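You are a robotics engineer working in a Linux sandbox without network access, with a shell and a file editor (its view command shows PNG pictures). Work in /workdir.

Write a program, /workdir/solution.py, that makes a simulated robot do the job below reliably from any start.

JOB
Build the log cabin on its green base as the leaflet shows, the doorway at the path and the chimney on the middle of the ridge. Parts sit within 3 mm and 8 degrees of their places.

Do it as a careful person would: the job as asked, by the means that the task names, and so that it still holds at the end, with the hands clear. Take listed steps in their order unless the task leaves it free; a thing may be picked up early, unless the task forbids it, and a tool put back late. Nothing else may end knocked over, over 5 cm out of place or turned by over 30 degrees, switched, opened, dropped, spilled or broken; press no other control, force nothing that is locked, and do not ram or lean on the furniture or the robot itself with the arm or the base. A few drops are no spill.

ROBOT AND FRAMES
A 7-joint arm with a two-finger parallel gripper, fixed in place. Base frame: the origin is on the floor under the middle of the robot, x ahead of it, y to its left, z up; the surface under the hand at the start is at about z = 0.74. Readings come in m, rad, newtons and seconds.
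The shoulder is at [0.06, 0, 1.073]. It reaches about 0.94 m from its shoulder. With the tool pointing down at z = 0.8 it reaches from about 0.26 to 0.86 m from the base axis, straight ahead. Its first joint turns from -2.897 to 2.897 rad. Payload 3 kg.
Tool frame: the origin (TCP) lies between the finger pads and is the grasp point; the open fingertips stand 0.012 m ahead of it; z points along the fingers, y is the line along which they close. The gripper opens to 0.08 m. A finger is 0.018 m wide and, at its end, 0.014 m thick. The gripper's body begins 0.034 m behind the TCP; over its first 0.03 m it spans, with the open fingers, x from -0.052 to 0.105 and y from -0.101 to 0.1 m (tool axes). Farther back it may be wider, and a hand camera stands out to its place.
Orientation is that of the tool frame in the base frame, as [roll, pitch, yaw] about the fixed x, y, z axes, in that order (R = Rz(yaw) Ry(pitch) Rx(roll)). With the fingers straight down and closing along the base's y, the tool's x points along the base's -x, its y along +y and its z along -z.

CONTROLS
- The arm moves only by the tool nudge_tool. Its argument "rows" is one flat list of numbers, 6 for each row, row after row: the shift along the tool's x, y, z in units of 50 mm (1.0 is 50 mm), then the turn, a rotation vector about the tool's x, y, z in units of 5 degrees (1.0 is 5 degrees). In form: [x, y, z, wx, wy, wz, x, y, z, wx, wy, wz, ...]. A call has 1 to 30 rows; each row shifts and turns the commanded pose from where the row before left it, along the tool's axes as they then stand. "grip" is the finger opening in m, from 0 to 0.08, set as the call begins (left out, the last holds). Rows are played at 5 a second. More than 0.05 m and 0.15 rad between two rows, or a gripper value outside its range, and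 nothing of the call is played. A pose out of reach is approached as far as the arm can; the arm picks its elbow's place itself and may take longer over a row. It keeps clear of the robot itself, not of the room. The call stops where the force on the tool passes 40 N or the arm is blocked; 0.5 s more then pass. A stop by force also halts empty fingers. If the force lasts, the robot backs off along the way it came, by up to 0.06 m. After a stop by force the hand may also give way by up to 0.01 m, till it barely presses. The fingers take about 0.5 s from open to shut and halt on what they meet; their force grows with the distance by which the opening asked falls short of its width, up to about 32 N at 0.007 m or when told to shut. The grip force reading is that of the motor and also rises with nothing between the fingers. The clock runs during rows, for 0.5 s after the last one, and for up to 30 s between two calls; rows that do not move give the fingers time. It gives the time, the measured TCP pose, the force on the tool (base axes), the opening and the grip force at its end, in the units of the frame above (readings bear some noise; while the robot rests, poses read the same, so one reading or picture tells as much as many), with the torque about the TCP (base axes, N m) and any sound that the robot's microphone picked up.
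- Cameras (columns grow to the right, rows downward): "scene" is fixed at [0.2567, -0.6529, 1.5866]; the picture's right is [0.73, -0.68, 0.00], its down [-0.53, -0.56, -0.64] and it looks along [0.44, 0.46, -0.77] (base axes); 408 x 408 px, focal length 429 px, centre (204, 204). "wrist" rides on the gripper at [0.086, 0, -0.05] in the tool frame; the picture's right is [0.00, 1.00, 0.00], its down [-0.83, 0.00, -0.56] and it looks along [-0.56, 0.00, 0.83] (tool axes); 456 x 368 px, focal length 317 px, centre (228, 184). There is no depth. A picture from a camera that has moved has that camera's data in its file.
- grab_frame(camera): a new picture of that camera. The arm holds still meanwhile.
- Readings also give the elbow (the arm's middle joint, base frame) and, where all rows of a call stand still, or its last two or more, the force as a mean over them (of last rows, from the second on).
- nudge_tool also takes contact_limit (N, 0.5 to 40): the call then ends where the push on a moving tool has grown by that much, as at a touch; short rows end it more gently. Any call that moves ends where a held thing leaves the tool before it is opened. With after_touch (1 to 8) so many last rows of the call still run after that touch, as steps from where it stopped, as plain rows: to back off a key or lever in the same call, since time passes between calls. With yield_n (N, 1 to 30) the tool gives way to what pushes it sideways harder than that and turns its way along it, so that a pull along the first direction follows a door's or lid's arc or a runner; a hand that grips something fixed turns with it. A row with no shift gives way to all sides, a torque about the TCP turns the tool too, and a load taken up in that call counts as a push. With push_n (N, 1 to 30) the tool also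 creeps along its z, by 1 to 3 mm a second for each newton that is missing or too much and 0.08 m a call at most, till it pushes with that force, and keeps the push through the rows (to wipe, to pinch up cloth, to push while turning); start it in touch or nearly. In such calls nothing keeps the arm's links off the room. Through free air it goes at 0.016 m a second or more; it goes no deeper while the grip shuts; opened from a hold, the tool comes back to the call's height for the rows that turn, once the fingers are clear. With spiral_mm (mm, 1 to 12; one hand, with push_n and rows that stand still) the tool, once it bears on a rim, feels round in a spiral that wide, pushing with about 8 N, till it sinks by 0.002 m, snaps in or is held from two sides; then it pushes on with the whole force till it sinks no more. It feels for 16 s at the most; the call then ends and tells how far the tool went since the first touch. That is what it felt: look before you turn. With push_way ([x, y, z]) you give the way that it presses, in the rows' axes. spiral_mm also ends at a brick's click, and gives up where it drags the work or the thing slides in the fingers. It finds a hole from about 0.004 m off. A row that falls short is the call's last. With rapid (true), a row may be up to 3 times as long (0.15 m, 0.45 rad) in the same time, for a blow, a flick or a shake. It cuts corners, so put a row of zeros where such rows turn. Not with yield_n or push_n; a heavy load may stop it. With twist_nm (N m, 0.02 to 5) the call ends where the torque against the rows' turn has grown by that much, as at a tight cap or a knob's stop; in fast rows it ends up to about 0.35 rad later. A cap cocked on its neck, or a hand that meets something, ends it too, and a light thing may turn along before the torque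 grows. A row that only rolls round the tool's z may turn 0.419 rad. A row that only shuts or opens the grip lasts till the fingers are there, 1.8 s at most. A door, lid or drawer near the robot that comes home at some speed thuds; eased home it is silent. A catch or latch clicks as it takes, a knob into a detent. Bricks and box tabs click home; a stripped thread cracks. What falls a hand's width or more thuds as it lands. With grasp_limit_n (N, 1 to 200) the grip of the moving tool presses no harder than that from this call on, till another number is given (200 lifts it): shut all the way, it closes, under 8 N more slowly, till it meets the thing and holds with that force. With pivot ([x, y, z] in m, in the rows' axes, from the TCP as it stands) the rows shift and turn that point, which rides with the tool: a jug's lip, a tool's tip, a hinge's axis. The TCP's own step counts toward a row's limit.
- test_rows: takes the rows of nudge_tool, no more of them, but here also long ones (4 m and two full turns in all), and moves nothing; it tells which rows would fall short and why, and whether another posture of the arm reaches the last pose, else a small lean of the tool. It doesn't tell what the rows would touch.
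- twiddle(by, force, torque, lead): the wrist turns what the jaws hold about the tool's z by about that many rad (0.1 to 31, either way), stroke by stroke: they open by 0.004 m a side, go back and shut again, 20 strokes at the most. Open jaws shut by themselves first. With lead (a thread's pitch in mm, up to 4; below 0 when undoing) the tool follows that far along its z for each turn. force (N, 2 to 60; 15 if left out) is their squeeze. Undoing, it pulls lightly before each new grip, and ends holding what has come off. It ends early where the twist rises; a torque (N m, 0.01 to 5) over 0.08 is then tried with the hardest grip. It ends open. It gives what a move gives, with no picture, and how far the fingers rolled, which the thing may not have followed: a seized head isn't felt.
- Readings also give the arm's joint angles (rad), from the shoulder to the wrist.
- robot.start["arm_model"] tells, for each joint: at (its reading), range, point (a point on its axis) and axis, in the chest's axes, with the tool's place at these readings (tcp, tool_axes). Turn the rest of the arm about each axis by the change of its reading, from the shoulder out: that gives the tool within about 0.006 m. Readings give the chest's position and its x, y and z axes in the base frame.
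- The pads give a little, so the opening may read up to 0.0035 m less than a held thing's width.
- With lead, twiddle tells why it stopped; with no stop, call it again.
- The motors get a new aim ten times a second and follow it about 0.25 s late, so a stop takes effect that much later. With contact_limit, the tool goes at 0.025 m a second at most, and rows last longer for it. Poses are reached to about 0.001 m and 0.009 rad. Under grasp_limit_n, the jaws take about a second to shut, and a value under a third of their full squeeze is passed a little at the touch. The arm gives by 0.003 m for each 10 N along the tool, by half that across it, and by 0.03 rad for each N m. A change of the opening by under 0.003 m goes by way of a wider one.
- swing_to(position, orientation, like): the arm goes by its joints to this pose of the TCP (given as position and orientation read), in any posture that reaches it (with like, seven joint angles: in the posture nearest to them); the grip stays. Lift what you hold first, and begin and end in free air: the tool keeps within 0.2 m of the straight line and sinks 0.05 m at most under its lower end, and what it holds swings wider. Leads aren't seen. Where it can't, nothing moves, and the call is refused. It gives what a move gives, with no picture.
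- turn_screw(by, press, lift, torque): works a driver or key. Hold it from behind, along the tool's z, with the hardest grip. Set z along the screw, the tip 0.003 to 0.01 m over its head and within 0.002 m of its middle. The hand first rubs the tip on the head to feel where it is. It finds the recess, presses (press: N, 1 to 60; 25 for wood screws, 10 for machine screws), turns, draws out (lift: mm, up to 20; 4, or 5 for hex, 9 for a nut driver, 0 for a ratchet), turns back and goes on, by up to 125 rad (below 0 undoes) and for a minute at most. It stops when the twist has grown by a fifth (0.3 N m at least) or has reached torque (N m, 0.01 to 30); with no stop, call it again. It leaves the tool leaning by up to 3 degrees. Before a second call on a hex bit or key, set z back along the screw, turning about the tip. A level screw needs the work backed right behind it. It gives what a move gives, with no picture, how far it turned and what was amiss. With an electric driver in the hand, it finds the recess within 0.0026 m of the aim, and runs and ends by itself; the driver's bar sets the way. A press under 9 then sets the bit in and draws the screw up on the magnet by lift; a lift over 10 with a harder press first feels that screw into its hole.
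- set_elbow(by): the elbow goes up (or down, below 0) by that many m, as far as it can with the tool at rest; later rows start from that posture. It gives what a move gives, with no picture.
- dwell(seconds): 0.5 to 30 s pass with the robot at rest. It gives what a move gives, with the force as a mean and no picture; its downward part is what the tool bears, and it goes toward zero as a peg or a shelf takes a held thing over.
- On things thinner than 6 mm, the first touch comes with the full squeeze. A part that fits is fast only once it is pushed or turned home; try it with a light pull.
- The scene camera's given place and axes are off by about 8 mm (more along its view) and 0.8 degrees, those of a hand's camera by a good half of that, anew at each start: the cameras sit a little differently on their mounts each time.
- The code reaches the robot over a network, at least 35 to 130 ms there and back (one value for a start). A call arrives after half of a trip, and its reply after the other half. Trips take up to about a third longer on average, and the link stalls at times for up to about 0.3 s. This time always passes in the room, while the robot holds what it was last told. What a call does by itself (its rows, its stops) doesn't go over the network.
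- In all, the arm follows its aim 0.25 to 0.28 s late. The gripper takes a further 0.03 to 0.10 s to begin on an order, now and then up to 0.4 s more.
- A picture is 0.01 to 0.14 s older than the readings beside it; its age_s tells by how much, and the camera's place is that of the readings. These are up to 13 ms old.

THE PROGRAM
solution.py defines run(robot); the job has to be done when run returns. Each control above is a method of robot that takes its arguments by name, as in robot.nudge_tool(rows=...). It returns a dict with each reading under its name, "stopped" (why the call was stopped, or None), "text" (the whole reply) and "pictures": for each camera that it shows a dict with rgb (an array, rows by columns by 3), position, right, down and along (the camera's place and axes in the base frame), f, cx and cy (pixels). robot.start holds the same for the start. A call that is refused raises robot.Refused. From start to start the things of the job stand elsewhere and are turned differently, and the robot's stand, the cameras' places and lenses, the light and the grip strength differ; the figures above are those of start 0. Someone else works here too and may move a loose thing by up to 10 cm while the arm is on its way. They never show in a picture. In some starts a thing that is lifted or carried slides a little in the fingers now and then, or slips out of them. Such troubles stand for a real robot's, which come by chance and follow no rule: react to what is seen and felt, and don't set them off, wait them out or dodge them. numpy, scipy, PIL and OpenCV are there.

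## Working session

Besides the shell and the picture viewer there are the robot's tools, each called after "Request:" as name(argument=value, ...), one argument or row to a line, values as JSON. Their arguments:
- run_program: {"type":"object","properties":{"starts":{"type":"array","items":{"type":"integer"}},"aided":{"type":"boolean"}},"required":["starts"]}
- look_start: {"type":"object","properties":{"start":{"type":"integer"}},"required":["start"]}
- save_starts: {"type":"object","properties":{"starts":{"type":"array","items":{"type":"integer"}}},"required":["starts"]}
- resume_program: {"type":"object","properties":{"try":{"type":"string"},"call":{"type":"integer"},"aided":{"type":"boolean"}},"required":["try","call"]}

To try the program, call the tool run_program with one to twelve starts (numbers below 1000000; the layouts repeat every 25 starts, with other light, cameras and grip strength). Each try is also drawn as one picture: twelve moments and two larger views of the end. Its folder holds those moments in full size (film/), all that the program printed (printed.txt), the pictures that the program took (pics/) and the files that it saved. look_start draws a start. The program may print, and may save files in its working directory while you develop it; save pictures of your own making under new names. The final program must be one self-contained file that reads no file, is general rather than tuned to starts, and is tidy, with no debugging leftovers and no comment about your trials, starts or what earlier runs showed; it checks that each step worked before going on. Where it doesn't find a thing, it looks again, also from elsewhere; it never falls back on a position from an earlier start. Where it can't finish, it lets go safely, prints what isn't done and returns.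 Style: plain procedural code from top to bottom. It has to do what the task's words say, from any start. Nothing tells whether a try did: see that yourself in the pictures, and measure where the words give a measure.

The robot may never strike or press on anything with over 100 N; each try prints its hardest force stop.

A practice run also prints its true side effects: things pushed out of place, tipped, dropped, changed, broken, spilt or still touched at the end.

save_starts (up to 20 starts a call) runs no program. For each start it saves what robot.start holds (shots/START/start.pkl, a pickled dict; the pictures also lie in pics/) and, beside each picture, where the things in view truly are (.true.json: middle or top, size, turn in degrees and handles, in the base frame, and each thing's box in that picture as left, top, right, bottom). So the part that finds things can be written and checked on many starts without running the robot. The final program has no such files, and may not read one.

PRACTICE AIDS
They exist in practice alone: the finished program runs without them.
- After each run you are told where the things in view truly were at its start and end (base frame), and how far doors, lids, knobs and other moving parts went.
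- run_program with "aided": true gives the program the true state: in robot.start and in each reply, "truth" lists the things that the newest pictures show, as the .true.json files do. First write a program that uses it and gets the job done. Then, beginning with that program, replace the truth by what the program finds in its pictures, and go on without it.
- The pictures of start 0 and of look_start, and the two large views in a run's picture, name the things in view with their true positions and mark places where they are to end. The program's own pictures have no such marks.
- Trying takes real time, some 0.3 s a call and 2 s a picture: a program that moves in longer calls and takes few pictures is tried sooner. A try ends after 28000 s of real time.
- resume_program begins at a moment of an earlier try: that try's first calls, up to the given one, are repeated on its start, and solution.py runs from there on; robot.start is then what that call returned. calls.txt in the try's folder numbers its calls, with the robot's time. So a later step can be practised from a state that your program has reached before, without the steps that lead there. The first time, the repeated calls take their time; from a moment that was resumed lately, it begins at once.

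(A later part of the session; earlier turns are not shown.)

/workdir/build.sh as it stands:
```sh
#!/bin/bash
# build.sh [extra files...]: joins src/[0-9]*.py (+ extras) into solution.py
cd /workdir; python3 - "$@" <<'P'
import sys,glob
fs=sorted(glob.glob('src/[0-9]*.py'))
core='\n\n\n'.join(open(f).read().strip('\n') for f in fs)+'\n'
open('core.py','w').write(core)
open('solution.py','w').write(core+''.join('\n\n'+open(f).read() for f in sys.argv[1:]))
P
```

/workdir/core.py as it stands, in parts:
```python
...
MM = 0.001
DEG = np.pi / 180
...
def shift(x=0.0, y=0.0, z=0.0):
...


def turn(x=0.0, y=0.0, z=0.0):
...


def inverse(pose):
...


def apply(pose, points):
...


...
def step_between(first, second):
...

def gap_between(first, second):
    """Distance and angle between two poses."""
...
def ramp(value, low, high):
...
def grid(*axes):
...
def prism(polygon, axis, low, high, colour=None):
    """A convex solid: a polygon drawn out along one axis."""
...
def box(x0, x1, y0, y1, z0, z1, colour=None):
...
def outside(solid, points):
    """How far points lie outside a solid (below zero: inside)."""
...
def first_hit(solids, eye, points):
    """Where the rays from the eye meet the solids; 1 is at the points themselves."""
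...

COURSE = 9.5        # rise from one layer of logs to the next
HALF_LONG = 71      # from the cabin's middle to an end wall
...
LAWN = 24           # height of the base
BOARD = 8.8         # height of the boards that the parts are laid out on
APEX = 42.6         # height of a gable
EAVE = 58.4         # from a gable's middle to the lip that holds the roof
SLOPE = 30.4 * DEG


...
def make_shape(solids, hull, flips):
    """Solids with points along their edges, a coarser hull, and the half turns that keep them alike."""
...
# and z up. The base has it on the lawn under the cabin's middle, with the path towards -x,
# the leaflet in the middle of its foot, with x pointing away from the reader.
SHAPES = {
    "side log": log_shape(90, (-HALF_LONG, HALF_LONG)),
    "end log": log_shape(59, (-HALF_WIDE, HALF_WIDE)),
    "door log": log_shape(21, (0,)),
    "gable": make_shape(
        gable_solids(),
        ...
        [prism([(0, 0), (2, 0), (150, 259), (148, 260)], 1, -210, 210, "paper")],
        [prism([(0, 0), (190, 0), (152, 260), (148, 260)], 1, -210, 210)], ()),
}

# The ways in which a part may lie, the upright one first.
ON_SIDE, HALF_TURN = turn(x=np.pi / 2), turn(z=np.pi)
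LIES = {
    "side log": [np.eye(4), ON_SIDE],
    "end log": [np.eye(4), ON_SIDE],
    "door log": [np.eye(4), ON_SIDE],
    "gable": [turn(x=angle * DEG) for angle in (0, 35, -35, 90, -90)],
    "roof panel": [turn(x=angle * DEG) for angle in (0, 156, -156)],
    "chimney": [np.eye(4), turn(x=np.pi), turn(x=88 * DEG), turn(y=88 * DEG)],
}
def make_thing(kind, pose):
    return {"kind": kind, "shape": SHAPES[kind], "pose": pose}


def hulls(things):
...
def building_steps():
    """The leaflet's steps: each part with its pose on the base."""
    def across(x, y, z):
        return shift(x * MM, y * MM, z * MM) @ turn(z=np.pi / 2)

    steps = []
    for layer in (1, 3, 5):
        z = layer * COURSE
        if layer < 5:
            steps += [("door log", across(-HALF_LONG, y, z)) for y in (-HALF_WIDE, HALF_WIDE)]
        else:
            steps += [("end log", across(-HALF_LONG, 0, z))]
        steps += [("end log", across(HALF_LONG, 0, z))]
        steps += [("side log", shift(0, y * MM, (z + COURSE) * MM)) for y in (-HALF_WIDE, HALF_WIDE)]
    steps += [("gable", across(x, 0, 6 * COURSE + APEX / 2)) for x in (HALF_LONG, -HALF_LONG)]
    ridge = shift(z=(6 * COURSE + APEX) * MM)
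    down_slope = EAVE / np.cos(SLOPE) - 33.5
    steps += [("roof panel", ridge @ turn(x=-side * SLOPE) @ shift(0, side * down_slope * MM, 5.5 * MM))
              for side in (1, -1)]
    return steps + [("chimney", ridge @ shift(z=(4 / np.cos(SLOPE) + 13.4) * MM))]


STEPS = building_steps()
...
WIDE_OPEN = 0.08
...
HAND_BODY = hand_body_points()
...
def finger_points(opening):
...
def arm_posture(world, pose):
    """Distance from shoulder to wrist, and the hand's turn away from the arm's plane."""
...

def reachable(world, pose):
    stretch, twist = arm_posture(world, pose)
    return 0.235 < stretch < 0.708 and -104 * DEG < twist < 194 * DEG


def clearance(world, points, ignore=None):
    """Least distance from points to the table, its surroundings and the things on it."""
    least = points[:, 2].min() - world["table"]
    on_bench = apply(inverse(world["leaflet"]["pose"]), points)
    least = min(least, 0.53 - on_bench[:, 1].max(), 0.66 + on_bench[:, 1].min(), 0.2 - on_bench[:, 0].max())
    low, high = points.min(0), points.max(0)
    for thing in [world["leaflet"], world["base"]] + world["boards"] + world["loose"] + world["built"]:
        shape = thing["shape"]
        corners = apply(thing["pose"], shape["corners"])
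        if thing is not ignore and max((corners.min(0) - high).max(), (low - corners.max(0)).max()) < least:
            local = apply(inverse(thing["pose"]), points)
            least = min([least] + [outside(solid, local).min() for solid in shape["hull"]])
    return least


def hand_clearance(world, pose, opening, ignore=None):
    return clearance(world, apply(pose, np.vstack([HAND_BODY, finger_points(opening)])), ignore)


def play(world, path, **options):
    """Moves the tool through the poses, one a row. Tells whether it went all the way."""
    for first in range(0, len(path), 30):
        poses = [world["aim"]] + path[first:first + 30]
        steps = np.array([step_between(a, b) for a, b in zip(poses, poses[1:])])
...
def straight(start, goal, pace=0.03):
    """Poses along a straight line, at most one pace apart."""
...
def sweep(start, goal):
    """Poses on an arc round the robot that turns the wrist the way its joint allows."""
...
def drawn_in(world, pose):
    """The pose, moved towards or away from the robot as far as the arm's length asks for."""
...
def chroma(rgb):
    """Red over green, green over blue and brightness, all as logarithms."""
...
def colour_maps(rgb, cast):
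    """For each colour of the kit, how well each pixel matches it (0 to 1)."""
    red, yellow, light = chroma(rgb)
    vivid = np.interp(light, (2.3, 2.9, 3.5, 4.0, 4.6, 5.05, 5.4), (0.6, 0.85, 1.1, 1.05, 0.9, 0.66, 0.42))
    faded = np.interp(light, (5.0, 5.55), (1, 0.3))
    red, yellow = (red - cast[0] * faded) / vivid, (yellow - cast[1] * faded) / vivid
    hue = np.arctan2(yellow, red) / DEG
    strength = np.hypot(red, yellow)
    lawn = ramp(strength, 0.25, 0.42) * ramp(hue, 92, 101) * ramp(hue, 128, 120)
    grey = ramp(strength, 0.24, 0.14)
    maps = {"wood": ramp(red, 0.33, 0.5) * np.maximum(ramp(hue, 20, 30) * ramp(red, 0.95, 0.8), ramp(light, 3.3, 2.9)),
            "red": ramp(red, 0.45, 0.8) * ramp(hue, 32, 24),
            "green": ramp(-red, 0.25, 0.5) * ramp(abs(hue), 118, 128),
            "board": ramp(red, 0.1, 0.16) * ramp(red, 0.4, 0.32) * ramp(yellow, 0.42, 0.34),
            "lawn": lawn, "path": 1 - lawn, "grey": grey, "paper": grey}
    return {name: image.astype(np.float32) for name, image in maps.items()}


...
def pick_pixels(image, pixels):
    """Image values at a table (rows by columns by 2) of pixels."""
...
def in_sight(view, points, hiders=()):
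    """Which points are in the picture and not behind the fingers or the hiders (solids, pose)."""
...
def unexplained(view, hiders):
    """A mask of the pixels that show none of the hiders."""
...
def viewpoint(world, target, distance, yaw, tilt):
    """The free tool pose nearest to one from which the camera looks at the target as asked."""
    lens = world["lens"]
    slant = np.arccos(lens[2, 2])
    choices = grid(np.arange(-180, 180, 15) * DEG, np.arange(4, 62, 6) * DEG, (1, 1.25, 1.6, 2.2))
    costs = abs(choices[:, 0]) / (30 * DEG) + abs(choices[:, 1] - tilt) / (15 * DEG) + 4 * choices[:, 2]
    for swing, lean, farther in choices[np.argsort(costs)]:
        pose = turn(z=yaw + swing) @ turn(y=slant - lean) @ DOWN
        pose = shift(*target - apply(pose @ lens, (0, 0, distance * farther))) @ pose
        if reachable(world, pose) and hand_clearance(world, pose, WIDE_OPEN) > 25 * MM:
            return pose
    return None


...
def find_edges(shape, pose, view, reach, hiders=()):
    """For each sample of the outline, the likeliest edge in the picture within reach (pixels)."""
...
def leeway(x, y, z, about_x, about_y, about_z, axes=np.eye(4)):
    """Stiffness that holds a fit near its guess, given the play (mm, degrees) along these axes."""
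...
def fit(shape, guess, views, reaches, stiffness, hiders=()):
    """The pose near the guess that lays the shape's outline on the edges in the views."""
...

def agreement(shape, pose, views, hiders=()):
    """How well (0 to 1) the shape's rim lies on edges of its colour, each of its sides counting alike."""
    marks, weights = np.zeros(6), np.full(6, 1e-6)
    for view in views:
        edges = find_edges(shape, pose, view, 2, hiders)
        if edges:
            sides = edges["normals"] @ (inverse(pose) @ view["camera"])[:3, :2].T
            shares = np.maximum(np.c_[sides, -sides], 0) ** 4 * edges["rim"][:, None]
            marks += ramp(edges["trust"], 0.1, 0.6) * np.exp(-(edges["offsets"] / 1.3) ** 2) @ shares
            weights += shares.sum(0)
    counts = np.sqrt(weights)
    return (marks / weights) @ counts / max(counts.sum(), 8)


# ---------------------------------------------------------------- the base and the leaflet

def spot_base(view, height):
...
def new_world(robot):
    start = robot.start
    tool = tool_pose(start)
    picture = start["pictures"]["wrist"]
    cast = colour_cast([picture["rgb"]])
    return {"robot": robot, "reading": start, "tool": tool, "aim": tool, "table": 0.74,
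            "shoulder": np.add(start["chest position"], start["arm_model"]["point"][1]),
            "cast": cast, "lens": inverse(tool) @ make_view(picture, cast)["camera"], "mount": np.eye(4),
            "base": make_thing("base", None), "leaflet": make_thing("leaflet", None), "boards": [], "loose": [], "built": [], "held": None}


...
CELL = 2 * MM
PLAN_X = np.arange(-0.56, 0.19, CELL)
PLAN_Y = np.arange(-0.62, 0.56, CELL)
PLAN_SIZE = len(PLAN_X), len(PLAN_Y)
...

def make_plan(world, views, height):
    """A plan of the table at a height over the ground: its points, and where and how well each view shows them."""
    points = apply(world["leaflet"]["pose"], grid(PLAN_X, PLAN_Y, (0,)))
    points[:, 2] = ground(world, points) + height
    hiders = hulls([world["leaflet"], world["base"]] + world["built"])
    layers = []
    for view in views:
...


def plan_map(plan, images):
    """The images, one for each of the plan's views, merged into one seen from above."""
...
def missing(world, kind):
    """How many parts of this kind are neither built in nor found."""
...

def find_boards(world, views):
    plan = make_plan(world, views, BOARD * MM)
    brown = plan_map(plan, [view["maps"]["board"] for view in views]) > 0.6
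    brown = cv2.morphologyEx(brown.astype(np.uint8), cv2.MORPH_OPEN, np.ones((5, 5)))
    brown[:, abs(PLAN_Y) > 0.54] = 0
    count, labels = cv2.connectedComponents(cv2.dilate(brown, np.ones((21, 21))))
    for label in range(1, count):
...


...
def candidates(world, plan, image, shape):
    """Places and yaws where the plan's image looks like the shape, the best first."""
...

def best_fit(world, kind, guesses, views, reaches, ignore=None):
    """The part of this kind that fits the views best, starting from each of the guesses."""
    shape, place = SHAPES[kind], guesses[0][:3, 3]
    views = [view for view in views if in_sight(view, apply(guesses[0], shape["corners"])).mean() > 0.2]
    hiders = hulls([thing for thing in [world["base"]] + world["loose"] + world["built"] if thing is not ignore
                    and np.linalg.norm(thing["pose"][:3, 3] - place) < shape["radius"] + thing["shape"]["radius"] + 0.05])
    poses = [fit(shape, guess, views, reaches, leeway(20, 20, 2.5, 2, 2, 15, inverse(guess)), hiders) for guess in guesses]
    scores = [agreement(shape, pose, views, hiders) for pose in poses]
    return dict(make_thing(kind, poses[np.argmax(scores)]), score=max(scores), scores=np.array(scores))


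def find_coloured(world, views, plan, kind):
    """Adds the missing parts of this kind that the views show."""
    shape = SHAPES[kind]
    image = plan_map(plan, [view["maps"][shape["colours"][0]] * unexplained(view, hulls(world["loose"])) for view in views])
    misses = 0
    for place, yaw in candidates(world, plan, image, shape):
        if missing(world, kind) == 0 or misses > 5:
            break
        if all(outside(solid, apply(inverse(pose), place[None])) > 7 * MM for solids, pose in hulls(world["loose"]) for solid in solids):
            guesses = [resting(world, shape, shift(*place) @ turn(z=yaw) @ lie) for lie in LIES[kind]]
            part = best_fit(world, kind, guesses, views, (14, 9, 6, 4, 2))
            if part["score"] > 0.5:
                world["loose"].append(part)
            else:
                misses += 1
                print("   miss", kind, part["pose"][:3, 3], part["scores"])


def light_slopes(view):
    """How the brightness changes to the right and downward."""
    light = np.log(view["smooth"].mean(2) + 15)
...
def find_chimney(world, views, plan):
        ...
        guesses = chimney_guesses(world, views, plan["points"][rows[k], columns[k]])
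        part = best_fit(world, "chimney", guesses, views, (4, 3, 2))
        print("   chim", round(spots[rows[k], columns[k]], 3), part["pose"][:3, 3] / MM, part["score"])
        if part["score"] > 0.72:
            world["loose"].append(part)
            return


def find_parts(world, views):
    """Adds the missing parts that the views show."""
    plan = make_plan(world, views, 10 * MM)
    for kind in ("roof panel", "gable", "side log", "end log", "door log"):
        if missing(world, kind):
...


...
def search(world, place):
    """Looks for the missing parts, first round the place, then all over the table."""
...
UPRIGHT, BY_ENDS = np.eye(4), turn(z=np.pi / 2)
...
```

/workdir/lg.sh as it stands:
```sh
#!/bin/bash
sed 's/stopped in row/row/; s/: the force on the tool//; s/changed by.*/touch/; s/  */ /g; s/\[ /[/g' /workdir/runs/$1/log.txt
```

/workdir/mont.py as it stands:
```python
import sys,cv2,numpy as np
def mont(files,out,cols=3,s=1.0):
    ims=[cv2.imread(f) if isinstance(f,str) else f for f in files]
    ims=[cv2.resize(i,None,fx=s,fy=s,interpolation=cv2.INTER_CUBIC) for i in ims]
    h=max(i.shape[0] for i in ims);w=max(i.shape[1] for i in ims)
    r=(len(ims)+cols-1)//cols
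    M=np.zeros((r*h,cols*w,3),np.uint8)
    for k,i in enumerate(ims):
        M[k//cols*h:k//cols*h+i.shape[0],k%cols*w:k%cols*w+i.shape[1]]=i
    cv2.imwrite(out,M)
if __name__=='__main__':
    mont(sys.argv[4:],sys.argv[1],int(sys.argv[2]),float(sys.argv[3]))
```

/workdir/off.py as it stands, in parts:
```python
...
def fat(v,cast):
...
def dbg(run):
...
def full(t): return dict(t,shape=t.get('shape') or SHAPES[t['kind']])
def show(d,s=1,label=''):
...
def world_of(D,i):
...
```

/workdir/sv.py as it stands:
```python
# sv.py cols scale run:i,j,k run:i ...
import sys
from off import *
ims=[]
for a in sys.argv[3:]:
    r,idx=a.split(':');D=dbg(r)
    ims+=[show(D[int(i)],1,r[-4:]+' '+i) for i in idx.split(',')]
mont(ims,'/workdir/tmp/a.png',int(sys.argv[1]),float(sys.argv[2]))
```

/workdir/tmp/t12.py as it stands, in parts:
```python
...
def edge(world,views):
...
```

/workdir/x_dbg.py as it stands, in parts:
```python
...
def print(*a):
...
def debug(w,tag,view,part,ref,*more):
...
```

View /workdir/tmp/a.png

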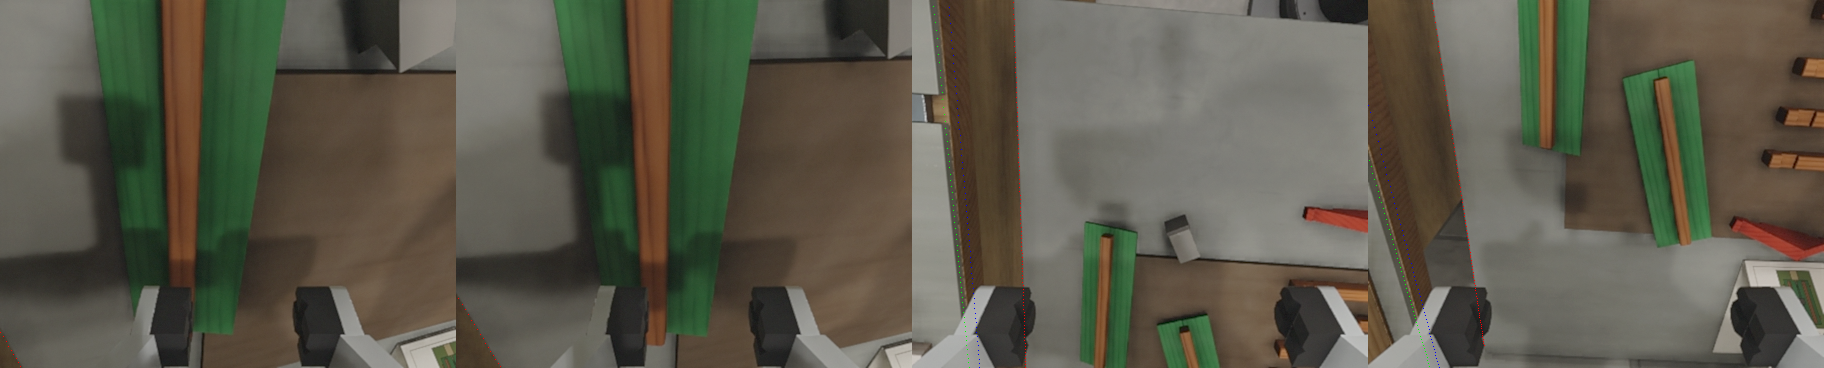

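```bash
cd /workdir && cp -r src tmp/src_015 && python3 - <<'E'
import re
def sub(f,a,b,n=1):
    s=open(f).read();assert s.count(a)>=1,(f,a);open(f,'w').write(s.replace(a,b) if n==0 else s.replace(a,b,n))
def func(f,name,new):
    s=open(f).read();m=re.search(r'^def '+name+r'\(.*?(?=\n\n\n|\Z)',s,re.S|re.M);assert m,name
    open(f,'w').write(s[:m.start()]+new.strip('\n')+s[m.end():]+('\n' if m.end()==len(s) else ''))
open('ed.py','w').write('''import re,glob
def where(a):
    fs=[f for f in sorted(glob.glob('/workdir/src/*.py')) if a in open(f).read()];assert len(fs)==1,(a,fs);return fs[0]
def sub(a,b):
    f=where(a);s=open(f).read();assert s.count(a)==1,(a,s.count(a));open(f,'w').write(s.replace(a,b))
def func(new,name=None):
    name=name or re.search(r'def (\\w+)',new).group(1);f=where('def '+name+'(');s=open(f).read().rstrip('\\n')
    m=re.search(r'^def '+name+r'\\(.*?(?=\\n\\n\\n|\\Z)',s,re.S|re.M)
    s=s[:m.start()]+new.strip('\\n')+s[m.end():];open(f,'w').write(re.sub(r'\\n{4,}','\\n\\n\\n',s).strip('\\n')+'\\n')
''')
E
python3 - <<'E'
from ed import *
# ---- kit
sub("COURSE = 9.5 ","COURSE = 9.7 ")
sub('''SLOPE = 30.4 * DEG
''','''RIDGE = 101.9       # from the lawn to where the undersides of the roof meet
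SLOPE = 30.4 * DEG
''')
sub('''    ridge = shift(z=(6 * COURSE + APEX) * MM)
    down_slope = EAVE / np.cos(SLOPE) - 33.5
''','''    ridge = shift(z=RIDGE * MM)
    down_slope = EAVE / np.cos(SLOPE) - 32.3
''')
sub('''# the leaflet in the middle of its foot, with x pointing away from the reader.''','''# the leaflet in the middle of its foot, with x pointing away from the reader, and the
# workbench that stands to the right of the table has it on the table's edge.''')
sub('''        [prism([(0, 0), (190, 0), (152, 260), (148, 260)], 1, -210, 210)], ()),
''','''        [prism([(0, 0), (190, 0), (152, 260), (148, 260)], 1, -210, 210)], ()),
    "workbench": make_shape([], [box(-900, 400, -600, -2, -20, 136), box(-900, 400, -600, -50, 0, 700)], ()),
''')
sub('''ON_SIDE, HALF_TURN = turn(x=np.pi / 2), turn(z=np.pi)
LIES = {
    "side log": [np.eye(4), ON_SIDE],
    "end log": [np.eye(4), ON_SIDE],
    "door log": [np.eye(4), ON_SIDE],''','''UPRIGHT, ON_SIDE, ON_END = np.eye(4), turn(x=np.pi / 2), turn(y=np.pi / 2)
LIES = {
    "side log": [UPRIGHT, ON_SIDE],
    "end log": [UPRIGHT, ON_SIDE],
    "door log": [UPRIGHT, ON_SIDE, ON_END],''')
sub('''"chimney": [np.eye(4), turn''','''"chimney": [UPRIGHT, turn''')
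# ---- arm
func('''
def reachable(world, pose):
    stretch, twist = arm_posture(world, pose)
    outward = pose[:2, 2] @ pose[:2, 3] / np.linalg.norm(pose[:2, 3])
    return 0.235 < stretch < 0.708 and -104 * DEG < twist < 194 * DEG and outward > -0.55
''')
func('''
def clearance(world, points, ignore=None):
    """Least distance from points to the table, the walls and the things around."""
    least = points[:, 2].min() - world["table"]
    in_room = apply(inverse(world["leaflet"]["pose"]), points)
    least = min(least, 0.53 - in_room[:, 1].max(), 0.2 - in_room[:, 0].max())
    low, high = points.min(0), points.max(0)
    for thing in [world["workbench"], world["leaflet"], world["base"]] + world["boards"] + world["loose"] + world["built"]:
        shape = thing["shape"]
        corners = apply(thing["pose"], shape["corners"])
        if thing is not ignore and max((corners.min(0) - high).max(), (low - corners.max(0)).max()) < least:
            local = apply(inverse(thing["pose"]), points)
            least = min([least] + [outside(solid, local).min() for solid in shape["hull"]])
    return least


def hand_points(world, opening):
    """Points on the hand and on the part that it holds, in the tool frame."""
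    points = [HAND_BODY, finger_points(opening)]
    if world["held"]:
        points.append(apply(world["hold"], world["held"]["shape"]["samples"][::5, 0]))
    return np.vstack(points)
''')
func('','hand_clearance')
func('''
def travel(world, goal, **options):
    """Goes to the goal on the lowest way that keeps the hand and its load clear."""
    start = world["aim"]
    points = hand_points(world, max(options.get("grip", 0), world["reading"]["gripper_width"]))
    floor = world["table"] + (22 if world["held"] else 44) * MM
    best, best_room = None, -np.inf
    for height in start[2, 3] + np.arange(0, 0.3, 0.015):
        up, over = (drawn_in(world, shift(z=max(0, height - pose[2, 3])) @ pose) for pose in (start, goal))
        across = [drawn_in(world, pose) for pose in sweep(up, over)]
        checks = [apply(pose, points) for a, b in zip([up] + across, across) for pose in straight(a, b, 0.016)]
        room = min(min(clearance(world, check), check[:, 2].min() - floor) for check in checks)
        if room > best_room + MM:
            best, best_room = straight(start, up) + [up] + across + [over] + straight(over, goal), room
        if room > 14 * MM:
            break
    return play(world, best, **options)
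''')
# ---- see
sub('''        if reachable(world, pose) and hand_clearance(world, pose, WIDE_OPEN) > 25 * MM:''','''        if reachable(world, pose) and clearance(world, apply(pose, hand_points(world, WIDE_OPEN))) > 25 * MM:''')
func('''
def agreement(shape, pose, views, hiders=()):
    """How well (0 to 1) the shape's rim lies on edges of its colour, as a whole and along each of its axes."""
    marks, weights = np.zeros(6), np.full(6, 1e-6)
    for view in views:
        edges = find_edges(shape, pose, view, 2, hiders)
        if edges:
            sides = edges["normals"] @ (inverse(pose) @ view["camera"])[:3, :2].T
            shares = np.maximum(np.c_[sides, -sides], 0) ** 4 * edges["rim"][:, None]
            marks += ramp(edges["trust"], 0.1, 0.6) * np.exp(-(edges["offsets"] / 1.3) ** 2) @ shares
            weights += shares.sum(0)
    counts = np.sqrt(weights)
    whole = (marks / weights) @ counts / max(counts.sum(), 8)
    axes = np.where(weights > 2, marks / weights, -1).reshape(2, 3).max(0)
    return np.min(2 * axes[axes >= 0], initial=whole)
''')
# ---- base
func('''
def base_misfit(world, view, hiders=()):
    """The share of the lawn in the view that is not where the base's noted pose puts it."""
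    lawn = SHAPES["base"]["hull"][:1], world["base"]["pose"]
    rest = SHAPES["base"]["solids"][1:], world["base"]["pose"]
    free = unexplained(view, view["fingers"] + list(hiders) + hulls([world["leaflet"]] + world["loose"]))
    covered = (unexplained(view, [lawn]) == 1) | (unexplained(view, [rest] + hulls(world["built"])) == 0)
    on, off = (cv2.erode(mask.astype(np.uint8) & free, np.ones((13, 13))) for mask in (~covered, covered))
    lacking, stray = on & (view["maps"]["bare"] > 0.5), off & (view["maps"]["lawn"] > 0.5)
    return (lacking.sum() + stray.sum()) / (on.sum() + stray.sum() + 1000)
''')
sub('''            "lawn": lawn, "path"''','''            "bare": ramp(red, -0.06, -0.02) * ramp(light, 2.9, 3.1),
            "lawn": lawn, "path"''')
sub('''            "base": make_thing("base", None), "leaflet": make_thing("leaflet", None), "boards": [], "loose": [], "built": [], "held": None}''',
'''            "base": make_thing("base", shift(0.7, 0, 0.74 + LAWN * MM)),
            "leaflet": make_thing("leaflet", shift(0.85, 0, 0.74)),
            "workbench": make_thing("workbench", shift(0.85, -0.54, 0.74)),
            "boards": [], "loose": [], "built": [], "held": None, "hold": None, "failed": [], "doubt": None}''')
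# ---- find
func('''
def ground(world, points, things=()):
    """Height of the table, or of the highest board, lawn or other given thing, under each point."""
    heights = np.zeros(len(points))
    level = points * (1, 1, 0) + (0, 0, world["table"])
    far = 1000
    for solids, pose in [(SHAPES["base"]["hull"][:1], world["base"]["pose"])] + hulls(world["boards"] + list(things)):
        back = inverse(pose)
        hits = first_hit(solids, apply(back, (0, 0, world["table"] + far)), apply(back, level))
        heights = np.maximum(heights, far * (1 - hits))
    return world["table"] + heights
''')
sub('''    hiders = hulls([world["leaflet"], world["base"]] + world["built"])
    layers''','''    hiders = hulls([world["leaflet"], world["base"]] + world["built"] + list(hiders))
    layers''')
sub("def make_plan(world, views, height):","def make_plan(world, views, height, hiders=()):")
sub('''def find_boards(world, views):
    plan = make_plan(world, views, BOARD * MM)''','''def find_workbench(world, views):
    """Finds the line where the grey table ends on the right."""
    grey = plan_map(make_plan(world, views, 0), [view["maps"]["grey"] for view in views])
    lines = grid(np.arange(-0.63, -0.5, MM), np.arange(-0.15, 0.15, 0.003))
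    rows = np.nonzero((PLAN_X > -0.52) & (PLAN_X < -0.05))[0]
    cells = np.dstack(np.broadcast_arrays((lines[:, :1] + lines[:, 1:] * PLAN_X[rows] - PLAN_Y[0]) / CELL, rows))
    y, yaw = lines[np.argmax((pick_pixels(grey, cells + (1.5, 0)) - pick_pixels(grey, cells - (1.5, 0))).sum(1))]
    world["workbench"]["pose"] = world["leaflet"]["pose"] @ shift(y=y) @ turn(z=yaw)


def find_boards(world, views):
    plan = make_plan(world, views, BOARD * MM, [world["workbench"]])''')
sub("PLAN_Y = np.arange(-0.62, 0.56, CELL)","PLAN_Y = np.arange(-0.66, 0.54, CELL)")
sub('''    brown[:, abs(PLAN_Y) > 0.54] = 0
''','')
func('''
def resting(world, shape, pose, things=()):
    """The pose in which the shape comes to rest, tilted where it lies across an edge or on the things."""
    points = apply(pose, shape["samples"][:, 0])
    arms = points - pose[:3, 3]
    rise, about_x, about_y = linprog((1, 0, 0), np.c_[-np.ones(len(arms)), -arms[:, 1], arms[:, 0]],
                                     points[:, 2] - ground(world, points, things),
                                     bounds=[(-1, 1), (-0.3, 0.3), (-0.3, 0.3)]).x
    return shift(*pose[:3, 3] + (0, 0, rise)) @ turn(about_x, about_y) @ shift(*-pose[:3, 3]) @ pose


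def neighbours(world, shape, place, ignore=None):
    """The base and the parts, as far as they lie near the shape at this place."""
    return [thing for thing in [world["base"]] + world["loose"] + world["built"] if thing is not ignore
            and np.linalg.norm((thing["pose"][:3, 3] - place)[:2]) < shape["radius"] + thing["shape"]["radius"] + 0.05]
''')
func('''
def best_fit(world, kind, guesses, views, reaches, ignore=None):
    """The pose in which a part of this kind fits the views best, starting from each guess, and its score."""
    shape = SHAPES[kind]
    views = [view for view in views if in_sight(view, apply(guesses[0], shape["samples"][::9, 0])).mean() > 0.2]
    hiders = hulls(neighbours(world, shape, guesses[0][:3, 3], ignore))
    guesses = [guess for k, guess in enumerate(guesses) if not any(np.allclose(guess, other, atol=MM) for other in guesses[:k])]
    poses = [fit(shape, guess, views, reaches, leeway(20, 20, 2.5, 2, 2, 15, inverse(guess)), hiders) for guess in guesses]
    scores = [agreement(shape, pose, views, hiders) for pose in poses]
    return poses[np.argmax(scores)], max(scores)
''')
func('''
def find_coloured(world, views, plan, kind):
    """Adds the missing parts of this kind that the views show."""
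    shape = SHAPES[kind]
    image = plan_map(plan, [view["maps"][shape["colours"][0]] * unexplained(view, hulls(world["loose"])) for view in views])
    known, misses = len(world["loose"]), 0
    for place, yaw in candidates(world, plan, image, shape):
        if missing(world, kind) == 0 or misses > 5:
            break
        if all(outside(solid, apply(inverse(pose), place[None])) > 7 * MM
               for solids, pose in hulls(world["loose"][known:]) for solid in solids):
            guesses = [resting(world, shape, shift(*place) @ turn(z=yaw) @ lie, things)
                       for things in ([], neighbours(world, shape, place)) for lie in LIES[kind]]
            pose, score = best_fit(world, kind, guesses, views, (14, 9, 6, 4, 2))
            if score > 0.5:
                world["loose"].append(make_thing(kind, pose))
            else:
                misses += 1
            log("   seen" if score > 0.5 else "   miss", kind, pose[:3, 3] / MM, round(score, 2), quiet=score > 0.65 and not world["built"])
''')
sub('''        part = best_fit(world, "chimney", guesses, views, (4, 3, 2))
        print("   chim", round(spots[rows[k], columns[k]], 3), part["pose"][:3, 3] / MM, part["score"])
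        if part["score"] > 0.72:
            world["loose"].append(part)
''','''        pose, score = best_fit(world, "chimney", guesses, views, (4, 3, 2))
        log("   chim", round(spots[rows[k], columns[k]], 3), pose[:3, 3] / MM, round(score, 2))
        if score > 0.72:
            world["loose"].append(make_thing("chimney", pose))
''')
sub('''    plan = make_plan(world, views, 10 * MM)
    for kind''','''    plan = make_plan(world, views, 10 * MM, [world["workbench"]])
    for kind''')
sub('''    return {"kind": kind, "shape": SHAPES[kind], "pose": pose}''','''    return {"kind": kind, "shape": SHAPES[kind], "pose": pose, "moves": 0}''')
E
./build.sh; cat > tmp/t16.py <<'E'
import sys;sys.path.insert(0,'.')
from off import *
for r in ('015_start0','015_start7'):
    D=dbg(r);out=[]
    for i,d in enumerate(D[:204]):
        if d['tag'] in('down',):
            v=fat(d['view'],d['cast']);p=d['part'];out.append('%s%.2f'%(p['kind'][0],agreement(SHAPES[p['kind']],p['pose'],[v])))
    print(' '.join(out))
    prev=None
    for i,d in enumerate(D):
        if d['tag']=='base':
            w=world_of(D,i);b=w['base']['pose'];n=len(w['built'])
            w['built']=[make_thing(k,b@p) for k,p in STEPS[:n]]
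            V=[fat(D[j]['view'],d['cast']) for j in(i-1,i)];o=[]
            for k in range(n-1,max(n-4,-1),-1):
                t=w['built'][k]
                pose,sc=best_fit(w,t['kind'],[t['pose'],shift(z=.0045)@t['pose']],V,(6,4,3,2),t)
                o.append('%.2f %s'%(sc,(step_between(t['pose'],pose)/U)[:3].round(1)))
            t=w['built'][-1]
            sb=best_fit(w,t['kind'],[t['pose'],shift(z=.0045)@t['pose']],V[1:],(6,4,3,2),t)[1]
            neg=best_fit(w,t['kind'],[t['pose'],shift(z=.0045)@t['pose']],[prev],(6,4,3,2),t) if prev else (t['pose'],0)
            print(i,t['kind'][:4],'mis %.2f'%base_misfit(w,V[1]),'B %.2f neg %.2f/%.1f'%(sb,neg[1],gap_between(neg[0],t['pose'])[0]/MM),' | '.join(o));prev=V[1]
E
python3 tmp/t16.py | sed 's/  */ /g; s/\[ /[/g'
```

```text
d0.55 d0.65 e0.57 s0.78 s0.68 d0.72 d0.63 e0.75 s0.65 s0.63 e0.01 e0.69 s0.34 s0.60 g0.85 g0.48 r0.71 r0.01 c0.88
6 door mis 0.00 B 0.79 neg 0.00/0.0 0.75 [-0.1 0.4 0.7]
12 door mis 0.00 B 0.70 neg 0.08/2.1 0.73 [-0.4 -0.5 0.1] | 0.67 [-0.2 0.2 0.2]
18 end mis 0.00 B 0.84 neg 0.08/2.1 0.76 [0.6 0. 0. ] | 0.71 [-0.3 -0.4 -0.2] | 0.81 [0.1 0.4 -0.4]
24 side mis 0.00 B 0.73 neg 0.16/6.0 0.80 [-0.1 0.5 0.2] | 0.72 [0.4 -0.1 0.2] | 0.61 [0.5 -0.4 -1.1]
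30 side mis 0.00 B 0.72 neg 0.16/3.4 0.78 [-0.8 -0.4 0.3] | 0.76 [-0.2 0.4 0.6] | 0.68 [-0. 0.3 0.3]
36 door mis 0.00 B 0.79 neg 0.29/1.6 0.71 [0. -0.1 -0.1] | 0.68 [-0.8 -0.4 -0. ] | 0.77 [-0.1 -0.1 0.4]
42 door mis 0.00 B 0.73 neg 0.23/1.3 0.74 [-1.3 0.5 0.1] | 0.64 [-0. -0. 0.] | 0.75 [-0.7 -0.7 -0. ]
49 end mis 0.00 B 0.70 neg 0.20/2.1 0.68 [-0. -0.3 0.4] | 0.71 [-1.4 -0.4 0.3] | 0.76 [0.2 -0.3 -0.1]
55 side mis 0.00 B 0.72 neg 0.15/5.2 0.74 [1. -0.4 -0.1] | 0.69 [-0.7 -0.9 -0.1] | 0.61 [-0.7 -0.4 -0.4]
62 side mis 0.00 B 0.74 neg 0.12/4.9 0.76 [-1. -0.2 0.2] | 0.74 [0.6 -0.1 0.3] | 0.63 [0.1 -0.1 -0.2]
70 end mis 0.00 B 0.75 neg 0.19/1.2 0.72 [-2. -0.1 0.4] | 0.72 [0. -1.1 -0.1] | 0.69 [0.4 -1.1 -0.2]
76 end mis 0.00 B 0.71 neg 0.17/2.1 0.68 [0.7 -0.1 -0. ] | 0.73 [-1.5 0.1 -0.3] | 0.67 [0.4 -0.4 -0.1]
82 side mis 0.00 B 0.71 neg 0.10/2.2 0.70 [0.8 -0. -0.2] | 0.72 [0.2 -0.2 -0.3] | 0.69 [0.2 0.3 -0.6]
88 side mis 0.00 B 0.74 neg 0.07/1.5 0.71 [0.2 0.6 -0.1] | 0.69 [0.9 -0.1 -0.2] | 0.63 [0.4 -0.6 -0.4]
103 gabl mis 0.00 B 0.92 neg 0.01/0.3 0.89 [-1. 1.4 0. ] | 0.68 [-0.7 -0.7 0.4] | 0.69 [-1.2 -0.4 -0.3]
112 gabl mis 0.00 B 0.88 neg 0.08/1.1 0.87 [-1.9 0.8 -0.1] | 0.90 [-1. 0.8 -0.1] | 0.65 [-0.4 -1. -0.3]
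127 roof mis 0.03 B 0.11 neg 0.08/4.4 0.05 [0.9 -1.9 4.6] | 0.84 [-3.4 -0.4 0.3] | 0.92 [-3.3 -0.1 0.4]
142 roof mis 0.09 B 0.89 neg 0.00/4.8 0.86 [-1. -0.6 0.8] | 0.12 [-1.2 -2.7 3.5] | 0.83 [-0.9 0.5 0.1]
149 chim mis 0.09 B 0.00 neg 0.00/1.1 0.00 [-0.4 1.5 4.6] | 0.89 [-0.6 -0.5 0.8] | 0.04 [0.6 -1.8 4.2]
d0.68 d0.69 d0.74 e0.72 s0.72 s0.70 d0.59 d0.72 d0.62 d0.60 d0.60 d0.34 d0.67 d0.51 d0.63 e0.59 s0.72 s0.68 e0.69 e0.70 s0.02 s0.84 g0.84 g0.86 r0.75
5 door mis 0.00 B 0.83 neg 0.00/0.0 0.72 [-0.2 0.2 0.2]
14 door mis 0.00 B 0.76 neg 0.08/2.1 0.72 [-0.2 0.2 0.2] | 0.67 [0.2 0.1 -0. ]
20 end mis 0.00 B 0.85 neg 0.07/2.8 0.77 [0.7 -0.4 0.2] | 0.79 [0.8 0.2 -0.5] | 0.83 [0.7 0.2 -0.3]
26 side mis 0.00 B 0.73 neg 0.23/1.7 0.76 [-0.3 0.3 0.4] | 0.71 [0.2 -0.1 -0. ] | 0.73 [0. 0.4 0.1]
32 side mis 0.00 B 0.70 neg 0.14/2.8 0.74 [-0.2 0.4 0.8] | 0.76 [-0.4 0.6 0.6] | 0.67 [0.6 -0.1 0.2]
38 door mis 0.00 B 0.69 neg 0.35/1.3 0.62 [0.5 1. 0.1] | 0.68 [-0. 0.9 0.1] | 0.70 [-0.9 0.5 0.9]
93 door mis 0.00 B 0.76 neg 0.23/5.6 0.66 [0.9 0.3 0.4] | 0.58 [0.8 0.9 0.1] | 0.68 [-0.5 0.5 1.1]
99 end mis 0.00 B 0.60 neg 0.20/3.3 0.66 [0.1 -0.2 0.2] | 0.70 [1.4 0.1 -0.2] | 0.72 [1.3 0.3 -0.4]
105 side mis 0.00 B 0.73 neg 0.15/3.2 0.71 [-0.2 0.5 0.3] | 0.61 [0.3 -0.3 -0.4] | 0.58 [0.1 0.3 0.8]
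111 side mis 0.00 B 0.70 neg 0.12/4.6 0.70 [-0.1 0.3 0.4] | 0.68 [-0.2 1. 0.1] | 0.60 [0.5 -0.3 -0.2]
126 end mis 0.00 B 0.76 neg 0.23/5.4 0.69 [-0.8 1.4 0.3] | 0.66 [-1.4 0.1 0.1] | 0.70 [-1.5 0.1 -0.6]
141 end mis 0.00 B 0.63 neg 0.19/3.2 0.61 [-0.9 0.7 -0.4] | 0.72 [-0.2 0.6 -0.1] | 0.66 [-0. 0.1 -0.1]
156 side mis 0.02 B 0.22 neg 0.16/2.5 0.25 [-0. 0.2 5.2] | 0.61 [-1. 0.4 -0.4] | 0.58 [1.1 0.3 -0.2]
162 side mis 0.02 B 0.69 neg 0.08/4.4 0.64 [-0.7 0.1 0.5] | 0.27 [-0.4 0.6 3.6] | 0.58 [-0.2 0.6 -0.4]
174 gabl mis 0.01 B 0.91 neg 0.04/1.2 0.87 [1.5 1.2 0.6] | 0.74 [-0.7 1.7 -0.1] | 0.25 [-1.8 0.9 4.3]
189 gabl mis 0.01 B 0.81 neg 0.17/3.2 0.82 [-0.4 0.7 6.4] | 0.87 [-1.9 0.3 0.1] | 0.61 [-0.4 -1.7 0. ]
204 roof mis 0.04 B 0.17 neg 0.06/5.3 0.09 [-0.1 -1. 5.8] | 0.68 [-1.2 0.4 6.4] | 0.89 [-3.3 0.9 1.1]
```

```bash
cd /workdir && python3 sv.py 4 0.9 015_start0:64,78,129,130
```

```text
(no output)
```

View /workdir/tmp/a.png

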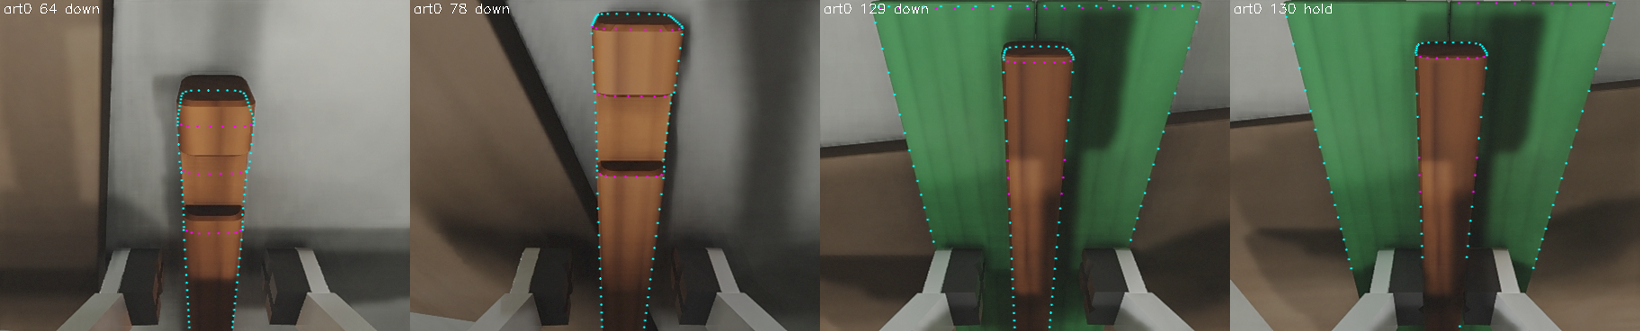

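```bash
cd /workdir && ./lg.sh 015_start0 | grep -E -B1 -A5 '^ (63|128) hover' | cut -c1-150; python3 - <<'E'
from off import *
D=dbg('015_start0')
for i in (63,64,65,66,128,129,130):
    v=D[i]['view'];print(i,step_between(v['tool']@D[i]['lens'],v['nominal'])/U,v['tool'][:3,3]/MM)
import numpy as np
E_=np.array([step_between(d['view']['tool']@d['lens'],d['view']['nominal'])/U for d in D]);print(np.percentile(abs(E_),[50,90,99,100],axis=0))
E
python3 sv.py 4 0.9 015_start0:63,64,65,66; sed -n 1,3p runs/015_start0/calls.txt | cut -c1-200; ls runs/015_start0/pics | head -3; cat runs/015_start0/pics/$(ls runs/015_start0/pics | grep json | sed -n 20p) | head -c 600
```

```text
end log t 351.8 from [500.55 -203.04 750.4 ] grasp [0. 0. 7.] 0 0.034 True
 63 hover [3.76 -0.13 -1.38 -0.32 1.95 0.03] [0.78 0.87 0.78 0.39]
 64 down [-0.18 -0.01 0.16 -0.1 0.11 0.04] [0.71] 0.498 [0.05 0.84 3. -0.06 0.19 0.12] 1.0
 width 0.0136 32.6 [0.2, 0.9, -0.3]
 65 hold [-1.31 -0.21 0.08 0. -0.44 0.09] 0.51 0.18
 66 hold [-0.07 -0.13 0.03 0. -0.57 0.07] 0.37 0.001
 ready [0.3 -0.41 6.78 -0.09 0.32 0.32] [0.8, 1.0, 0.6]
--
roof panel t 716.0 from [601.28 -372.95 760.76] grasp [-26. 0. 12.5] 0 0.033 True
 128 hover [0.74 0.13 -0.17 -0.1 0.13 -0.06] [0.92 0.92 0.92 0.07]
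 129 down [-0.25 -0.07 -0.02 -0.49 -0.09 0.12] [0.65] 0.372 [0.07 0.3 1.38 -0.27 0.16 0.23] 1.0
 width 0.0124 32.1 [1.4, 0.1, 0.3]
 130 hold [-0.85 0.21 0.08 0.01 0.04 -0.06] 0.56 0.0
 131 hold [-0.48 0.25 -0.03 0.01 0.09 -0.07] 0.71 0.001
 ready [0.25 1.24 7.36 0.12 0.3 0.21] [-0.4, -0.4, -0.7]
63 [-0.55  0.43  0.6   0.15  0.06  0.05] [ 502.  -201.6  809. ]
64 [-0.26  0.18  0.68  0.09  0.09  0.08] [ 499.1 -199.6  753.2]
65 [-0.51  0.01  0.46  0.09  0.07  0.1 ] [ 498.9 -199.9  778.4]
66 [-0.45  0.18  0.57  0.08  0.03  0.09] [638.1 -32.9 839.7]
128 [ 0.05  0.08  0.37  0.07 -0.02 -0.02] [ 575.9 -373.6  824.3]
129 [-0.28 -0.07  0.5   0.05  0.02  0.07] [ 575.9 -369.8  771.7]
130 [ 0.12 -0.15  0.54 -0.01  0.01  0.08] [ 575.2 -369.   797.2]
[[0.25 0.18 0.49 0.07 0.04 0.06]
 [0.56 0.42 0.71 0.12 0.09 0.11]
 [0.72 0.63 0.86 0.15 0.11 0.16]
 [0.74 0.73 0.87 0.16 0.12 0.17]]
1 3.3 s nudge_tool
2 3.4 s grab_frame
3 7.0 s nudge_tool
000_scene.json
000_scene.png
000_wrist.json
{"position": [0.6199, 0.0366, 0.8151], "right": [-0.9998, -0.0203, 0.0055], "down": [-0.0135, 0.8223, 0.5688], "along": [-0.016, 0.5686, -0.8224], "f": 317.0, "cx": 228.0, "cy": 184.0, "age_s": 0.045}
```

View /workdir/tmp/a.png

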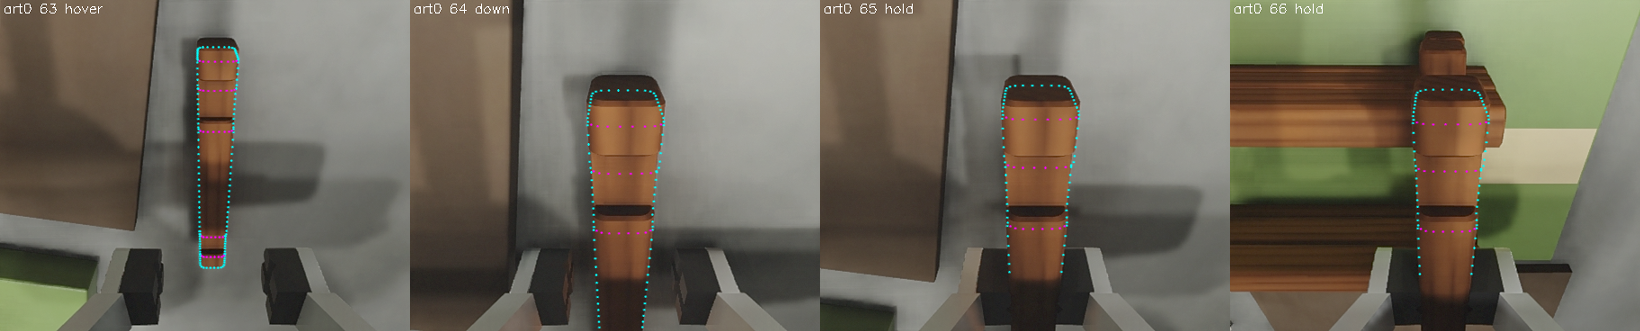

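```bash
cd /workdir && python3 - <<'E'
from off import *
for r in ('015_start0','015_start7'):
    D=dbg(r);A=[];Bq=[]
    for i,d in enumerate(D):
        if d['tag']=='base':
            w=world_of(D,i);v=fat(d['view'],d['cast']);b=w['base']['pose']
            for L_,cam in ((A,v['camera']),(Bq,v['tool']@d['lens']@d['mount'])):
                p=fit(SHAPES['base'],b,[dict(v,camera=cam)],(4,3,2),leeway(30,30,30,.0001,.0001,10),hulls(w['built']+w['loose']));L_.append(step_between(b,p)/U)
    print(np.std(A[:14],0),np.std(Bq[:14],0))
    R=np.array([d['view']['tool'][:3,:3] for d in D]);e=np.array([(d['view']['nominal']@inverse(d['lens'])-d['view']['tool'])[:3,3] for d in D])/MM
    M=np.concatenate([R,np.tile(np.eye(3),(len(R),1,1))],2).reshape(-1,6);x=np.linalg.lstsq(M,e.ravel(),rcond=None)[0]
    print('tool-frame',x[:3],'world',x[3:],'resid',(e-(M@x).reshape(-1,3)).std(0),'lens',D[0]['lens'][:3,3]/MM)
    for tag in ('hover','down','hold','placed','base'):
        m=[d['tag']==tag for d in D];rr=(e-(M@x).reshape(-1,3))[m];print('  ',tag,rr.mean(0),rr.std(0))
D=dbg('015_start0');v=fat(D[64]['view'],D[64]['cast']);r,y,l=chroma(v['rgb'])
for row in (78,86,92,100,108,120): print(row,v['rgb'][row,240],r[row,240].round(2),y[row,240].round(2),l[row,240].round(2),v['maps']['wood'][row,240])
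print(D[64]['cast'])
E
```

```text
[0.12 0.12 0.09 0.   0.   0.02] [0.12 0.21 0.15 0.   0.   0.04]
tool-frame [-0.16 -0.18  0.62] world [0.18 0.21 0.25] resid [0.17 0.18 0.18] lens [ 86.4   0.2 -51. ]
   hover [-0.06  0.03  0.  ] [0.15 0.14 0.12]
   down [-0.07  0.01 -0.04] [0.18 0.17 0.17]
   hold [ 0.01 -0.01  0.01] [0.16 0.2  0.2 ]
   placed [0.03 0.04 0.03] [0.13 0.18 0.21]
   base [ 0.04 -0.04 -0.02] [0.2  0.15 0.14]
[0.16 0.12 0.12 0.   0.   0.01] [0.18 0.15 0.2  0.   0.   0.04]
tool-frame [ 0.15 -0.39  0.24] world [0.19 0.21 0.31] resid [0.26 0.24 0.42] lens [ 85.9    0.46 -50.8 ]
   hover [ 0.1   0.08 -0.1 ] [0.53 0.44 0.92]
   down [-0.05  0.04  0.05] [0.26 0.2  0.24]
   hold [-0.   -0.02  0.  ] [0.14 0.18 0.23]
   placed [-0.03 -0.07  0.  ] [0.19 0.18 0.3 ]
   base [-0.05 -0.02  0.06] [0.16 0.18 0.14]
78 [53 52 50] 0.01 0.05 4.02 0.0
86 [16 14 12] 0.13 0.12 2.85 0.0
92 [20 15 13] 0.24 0.14 2.95 0.0
100 [23 16 13] 0.29 0.18 3.04 0.0
108 [23 15 12] 0.34 0.18 3.02 0.22601
120 [103  55  28] 0.61 0.59 4.06 1.0
[-0.01  0.06]
```

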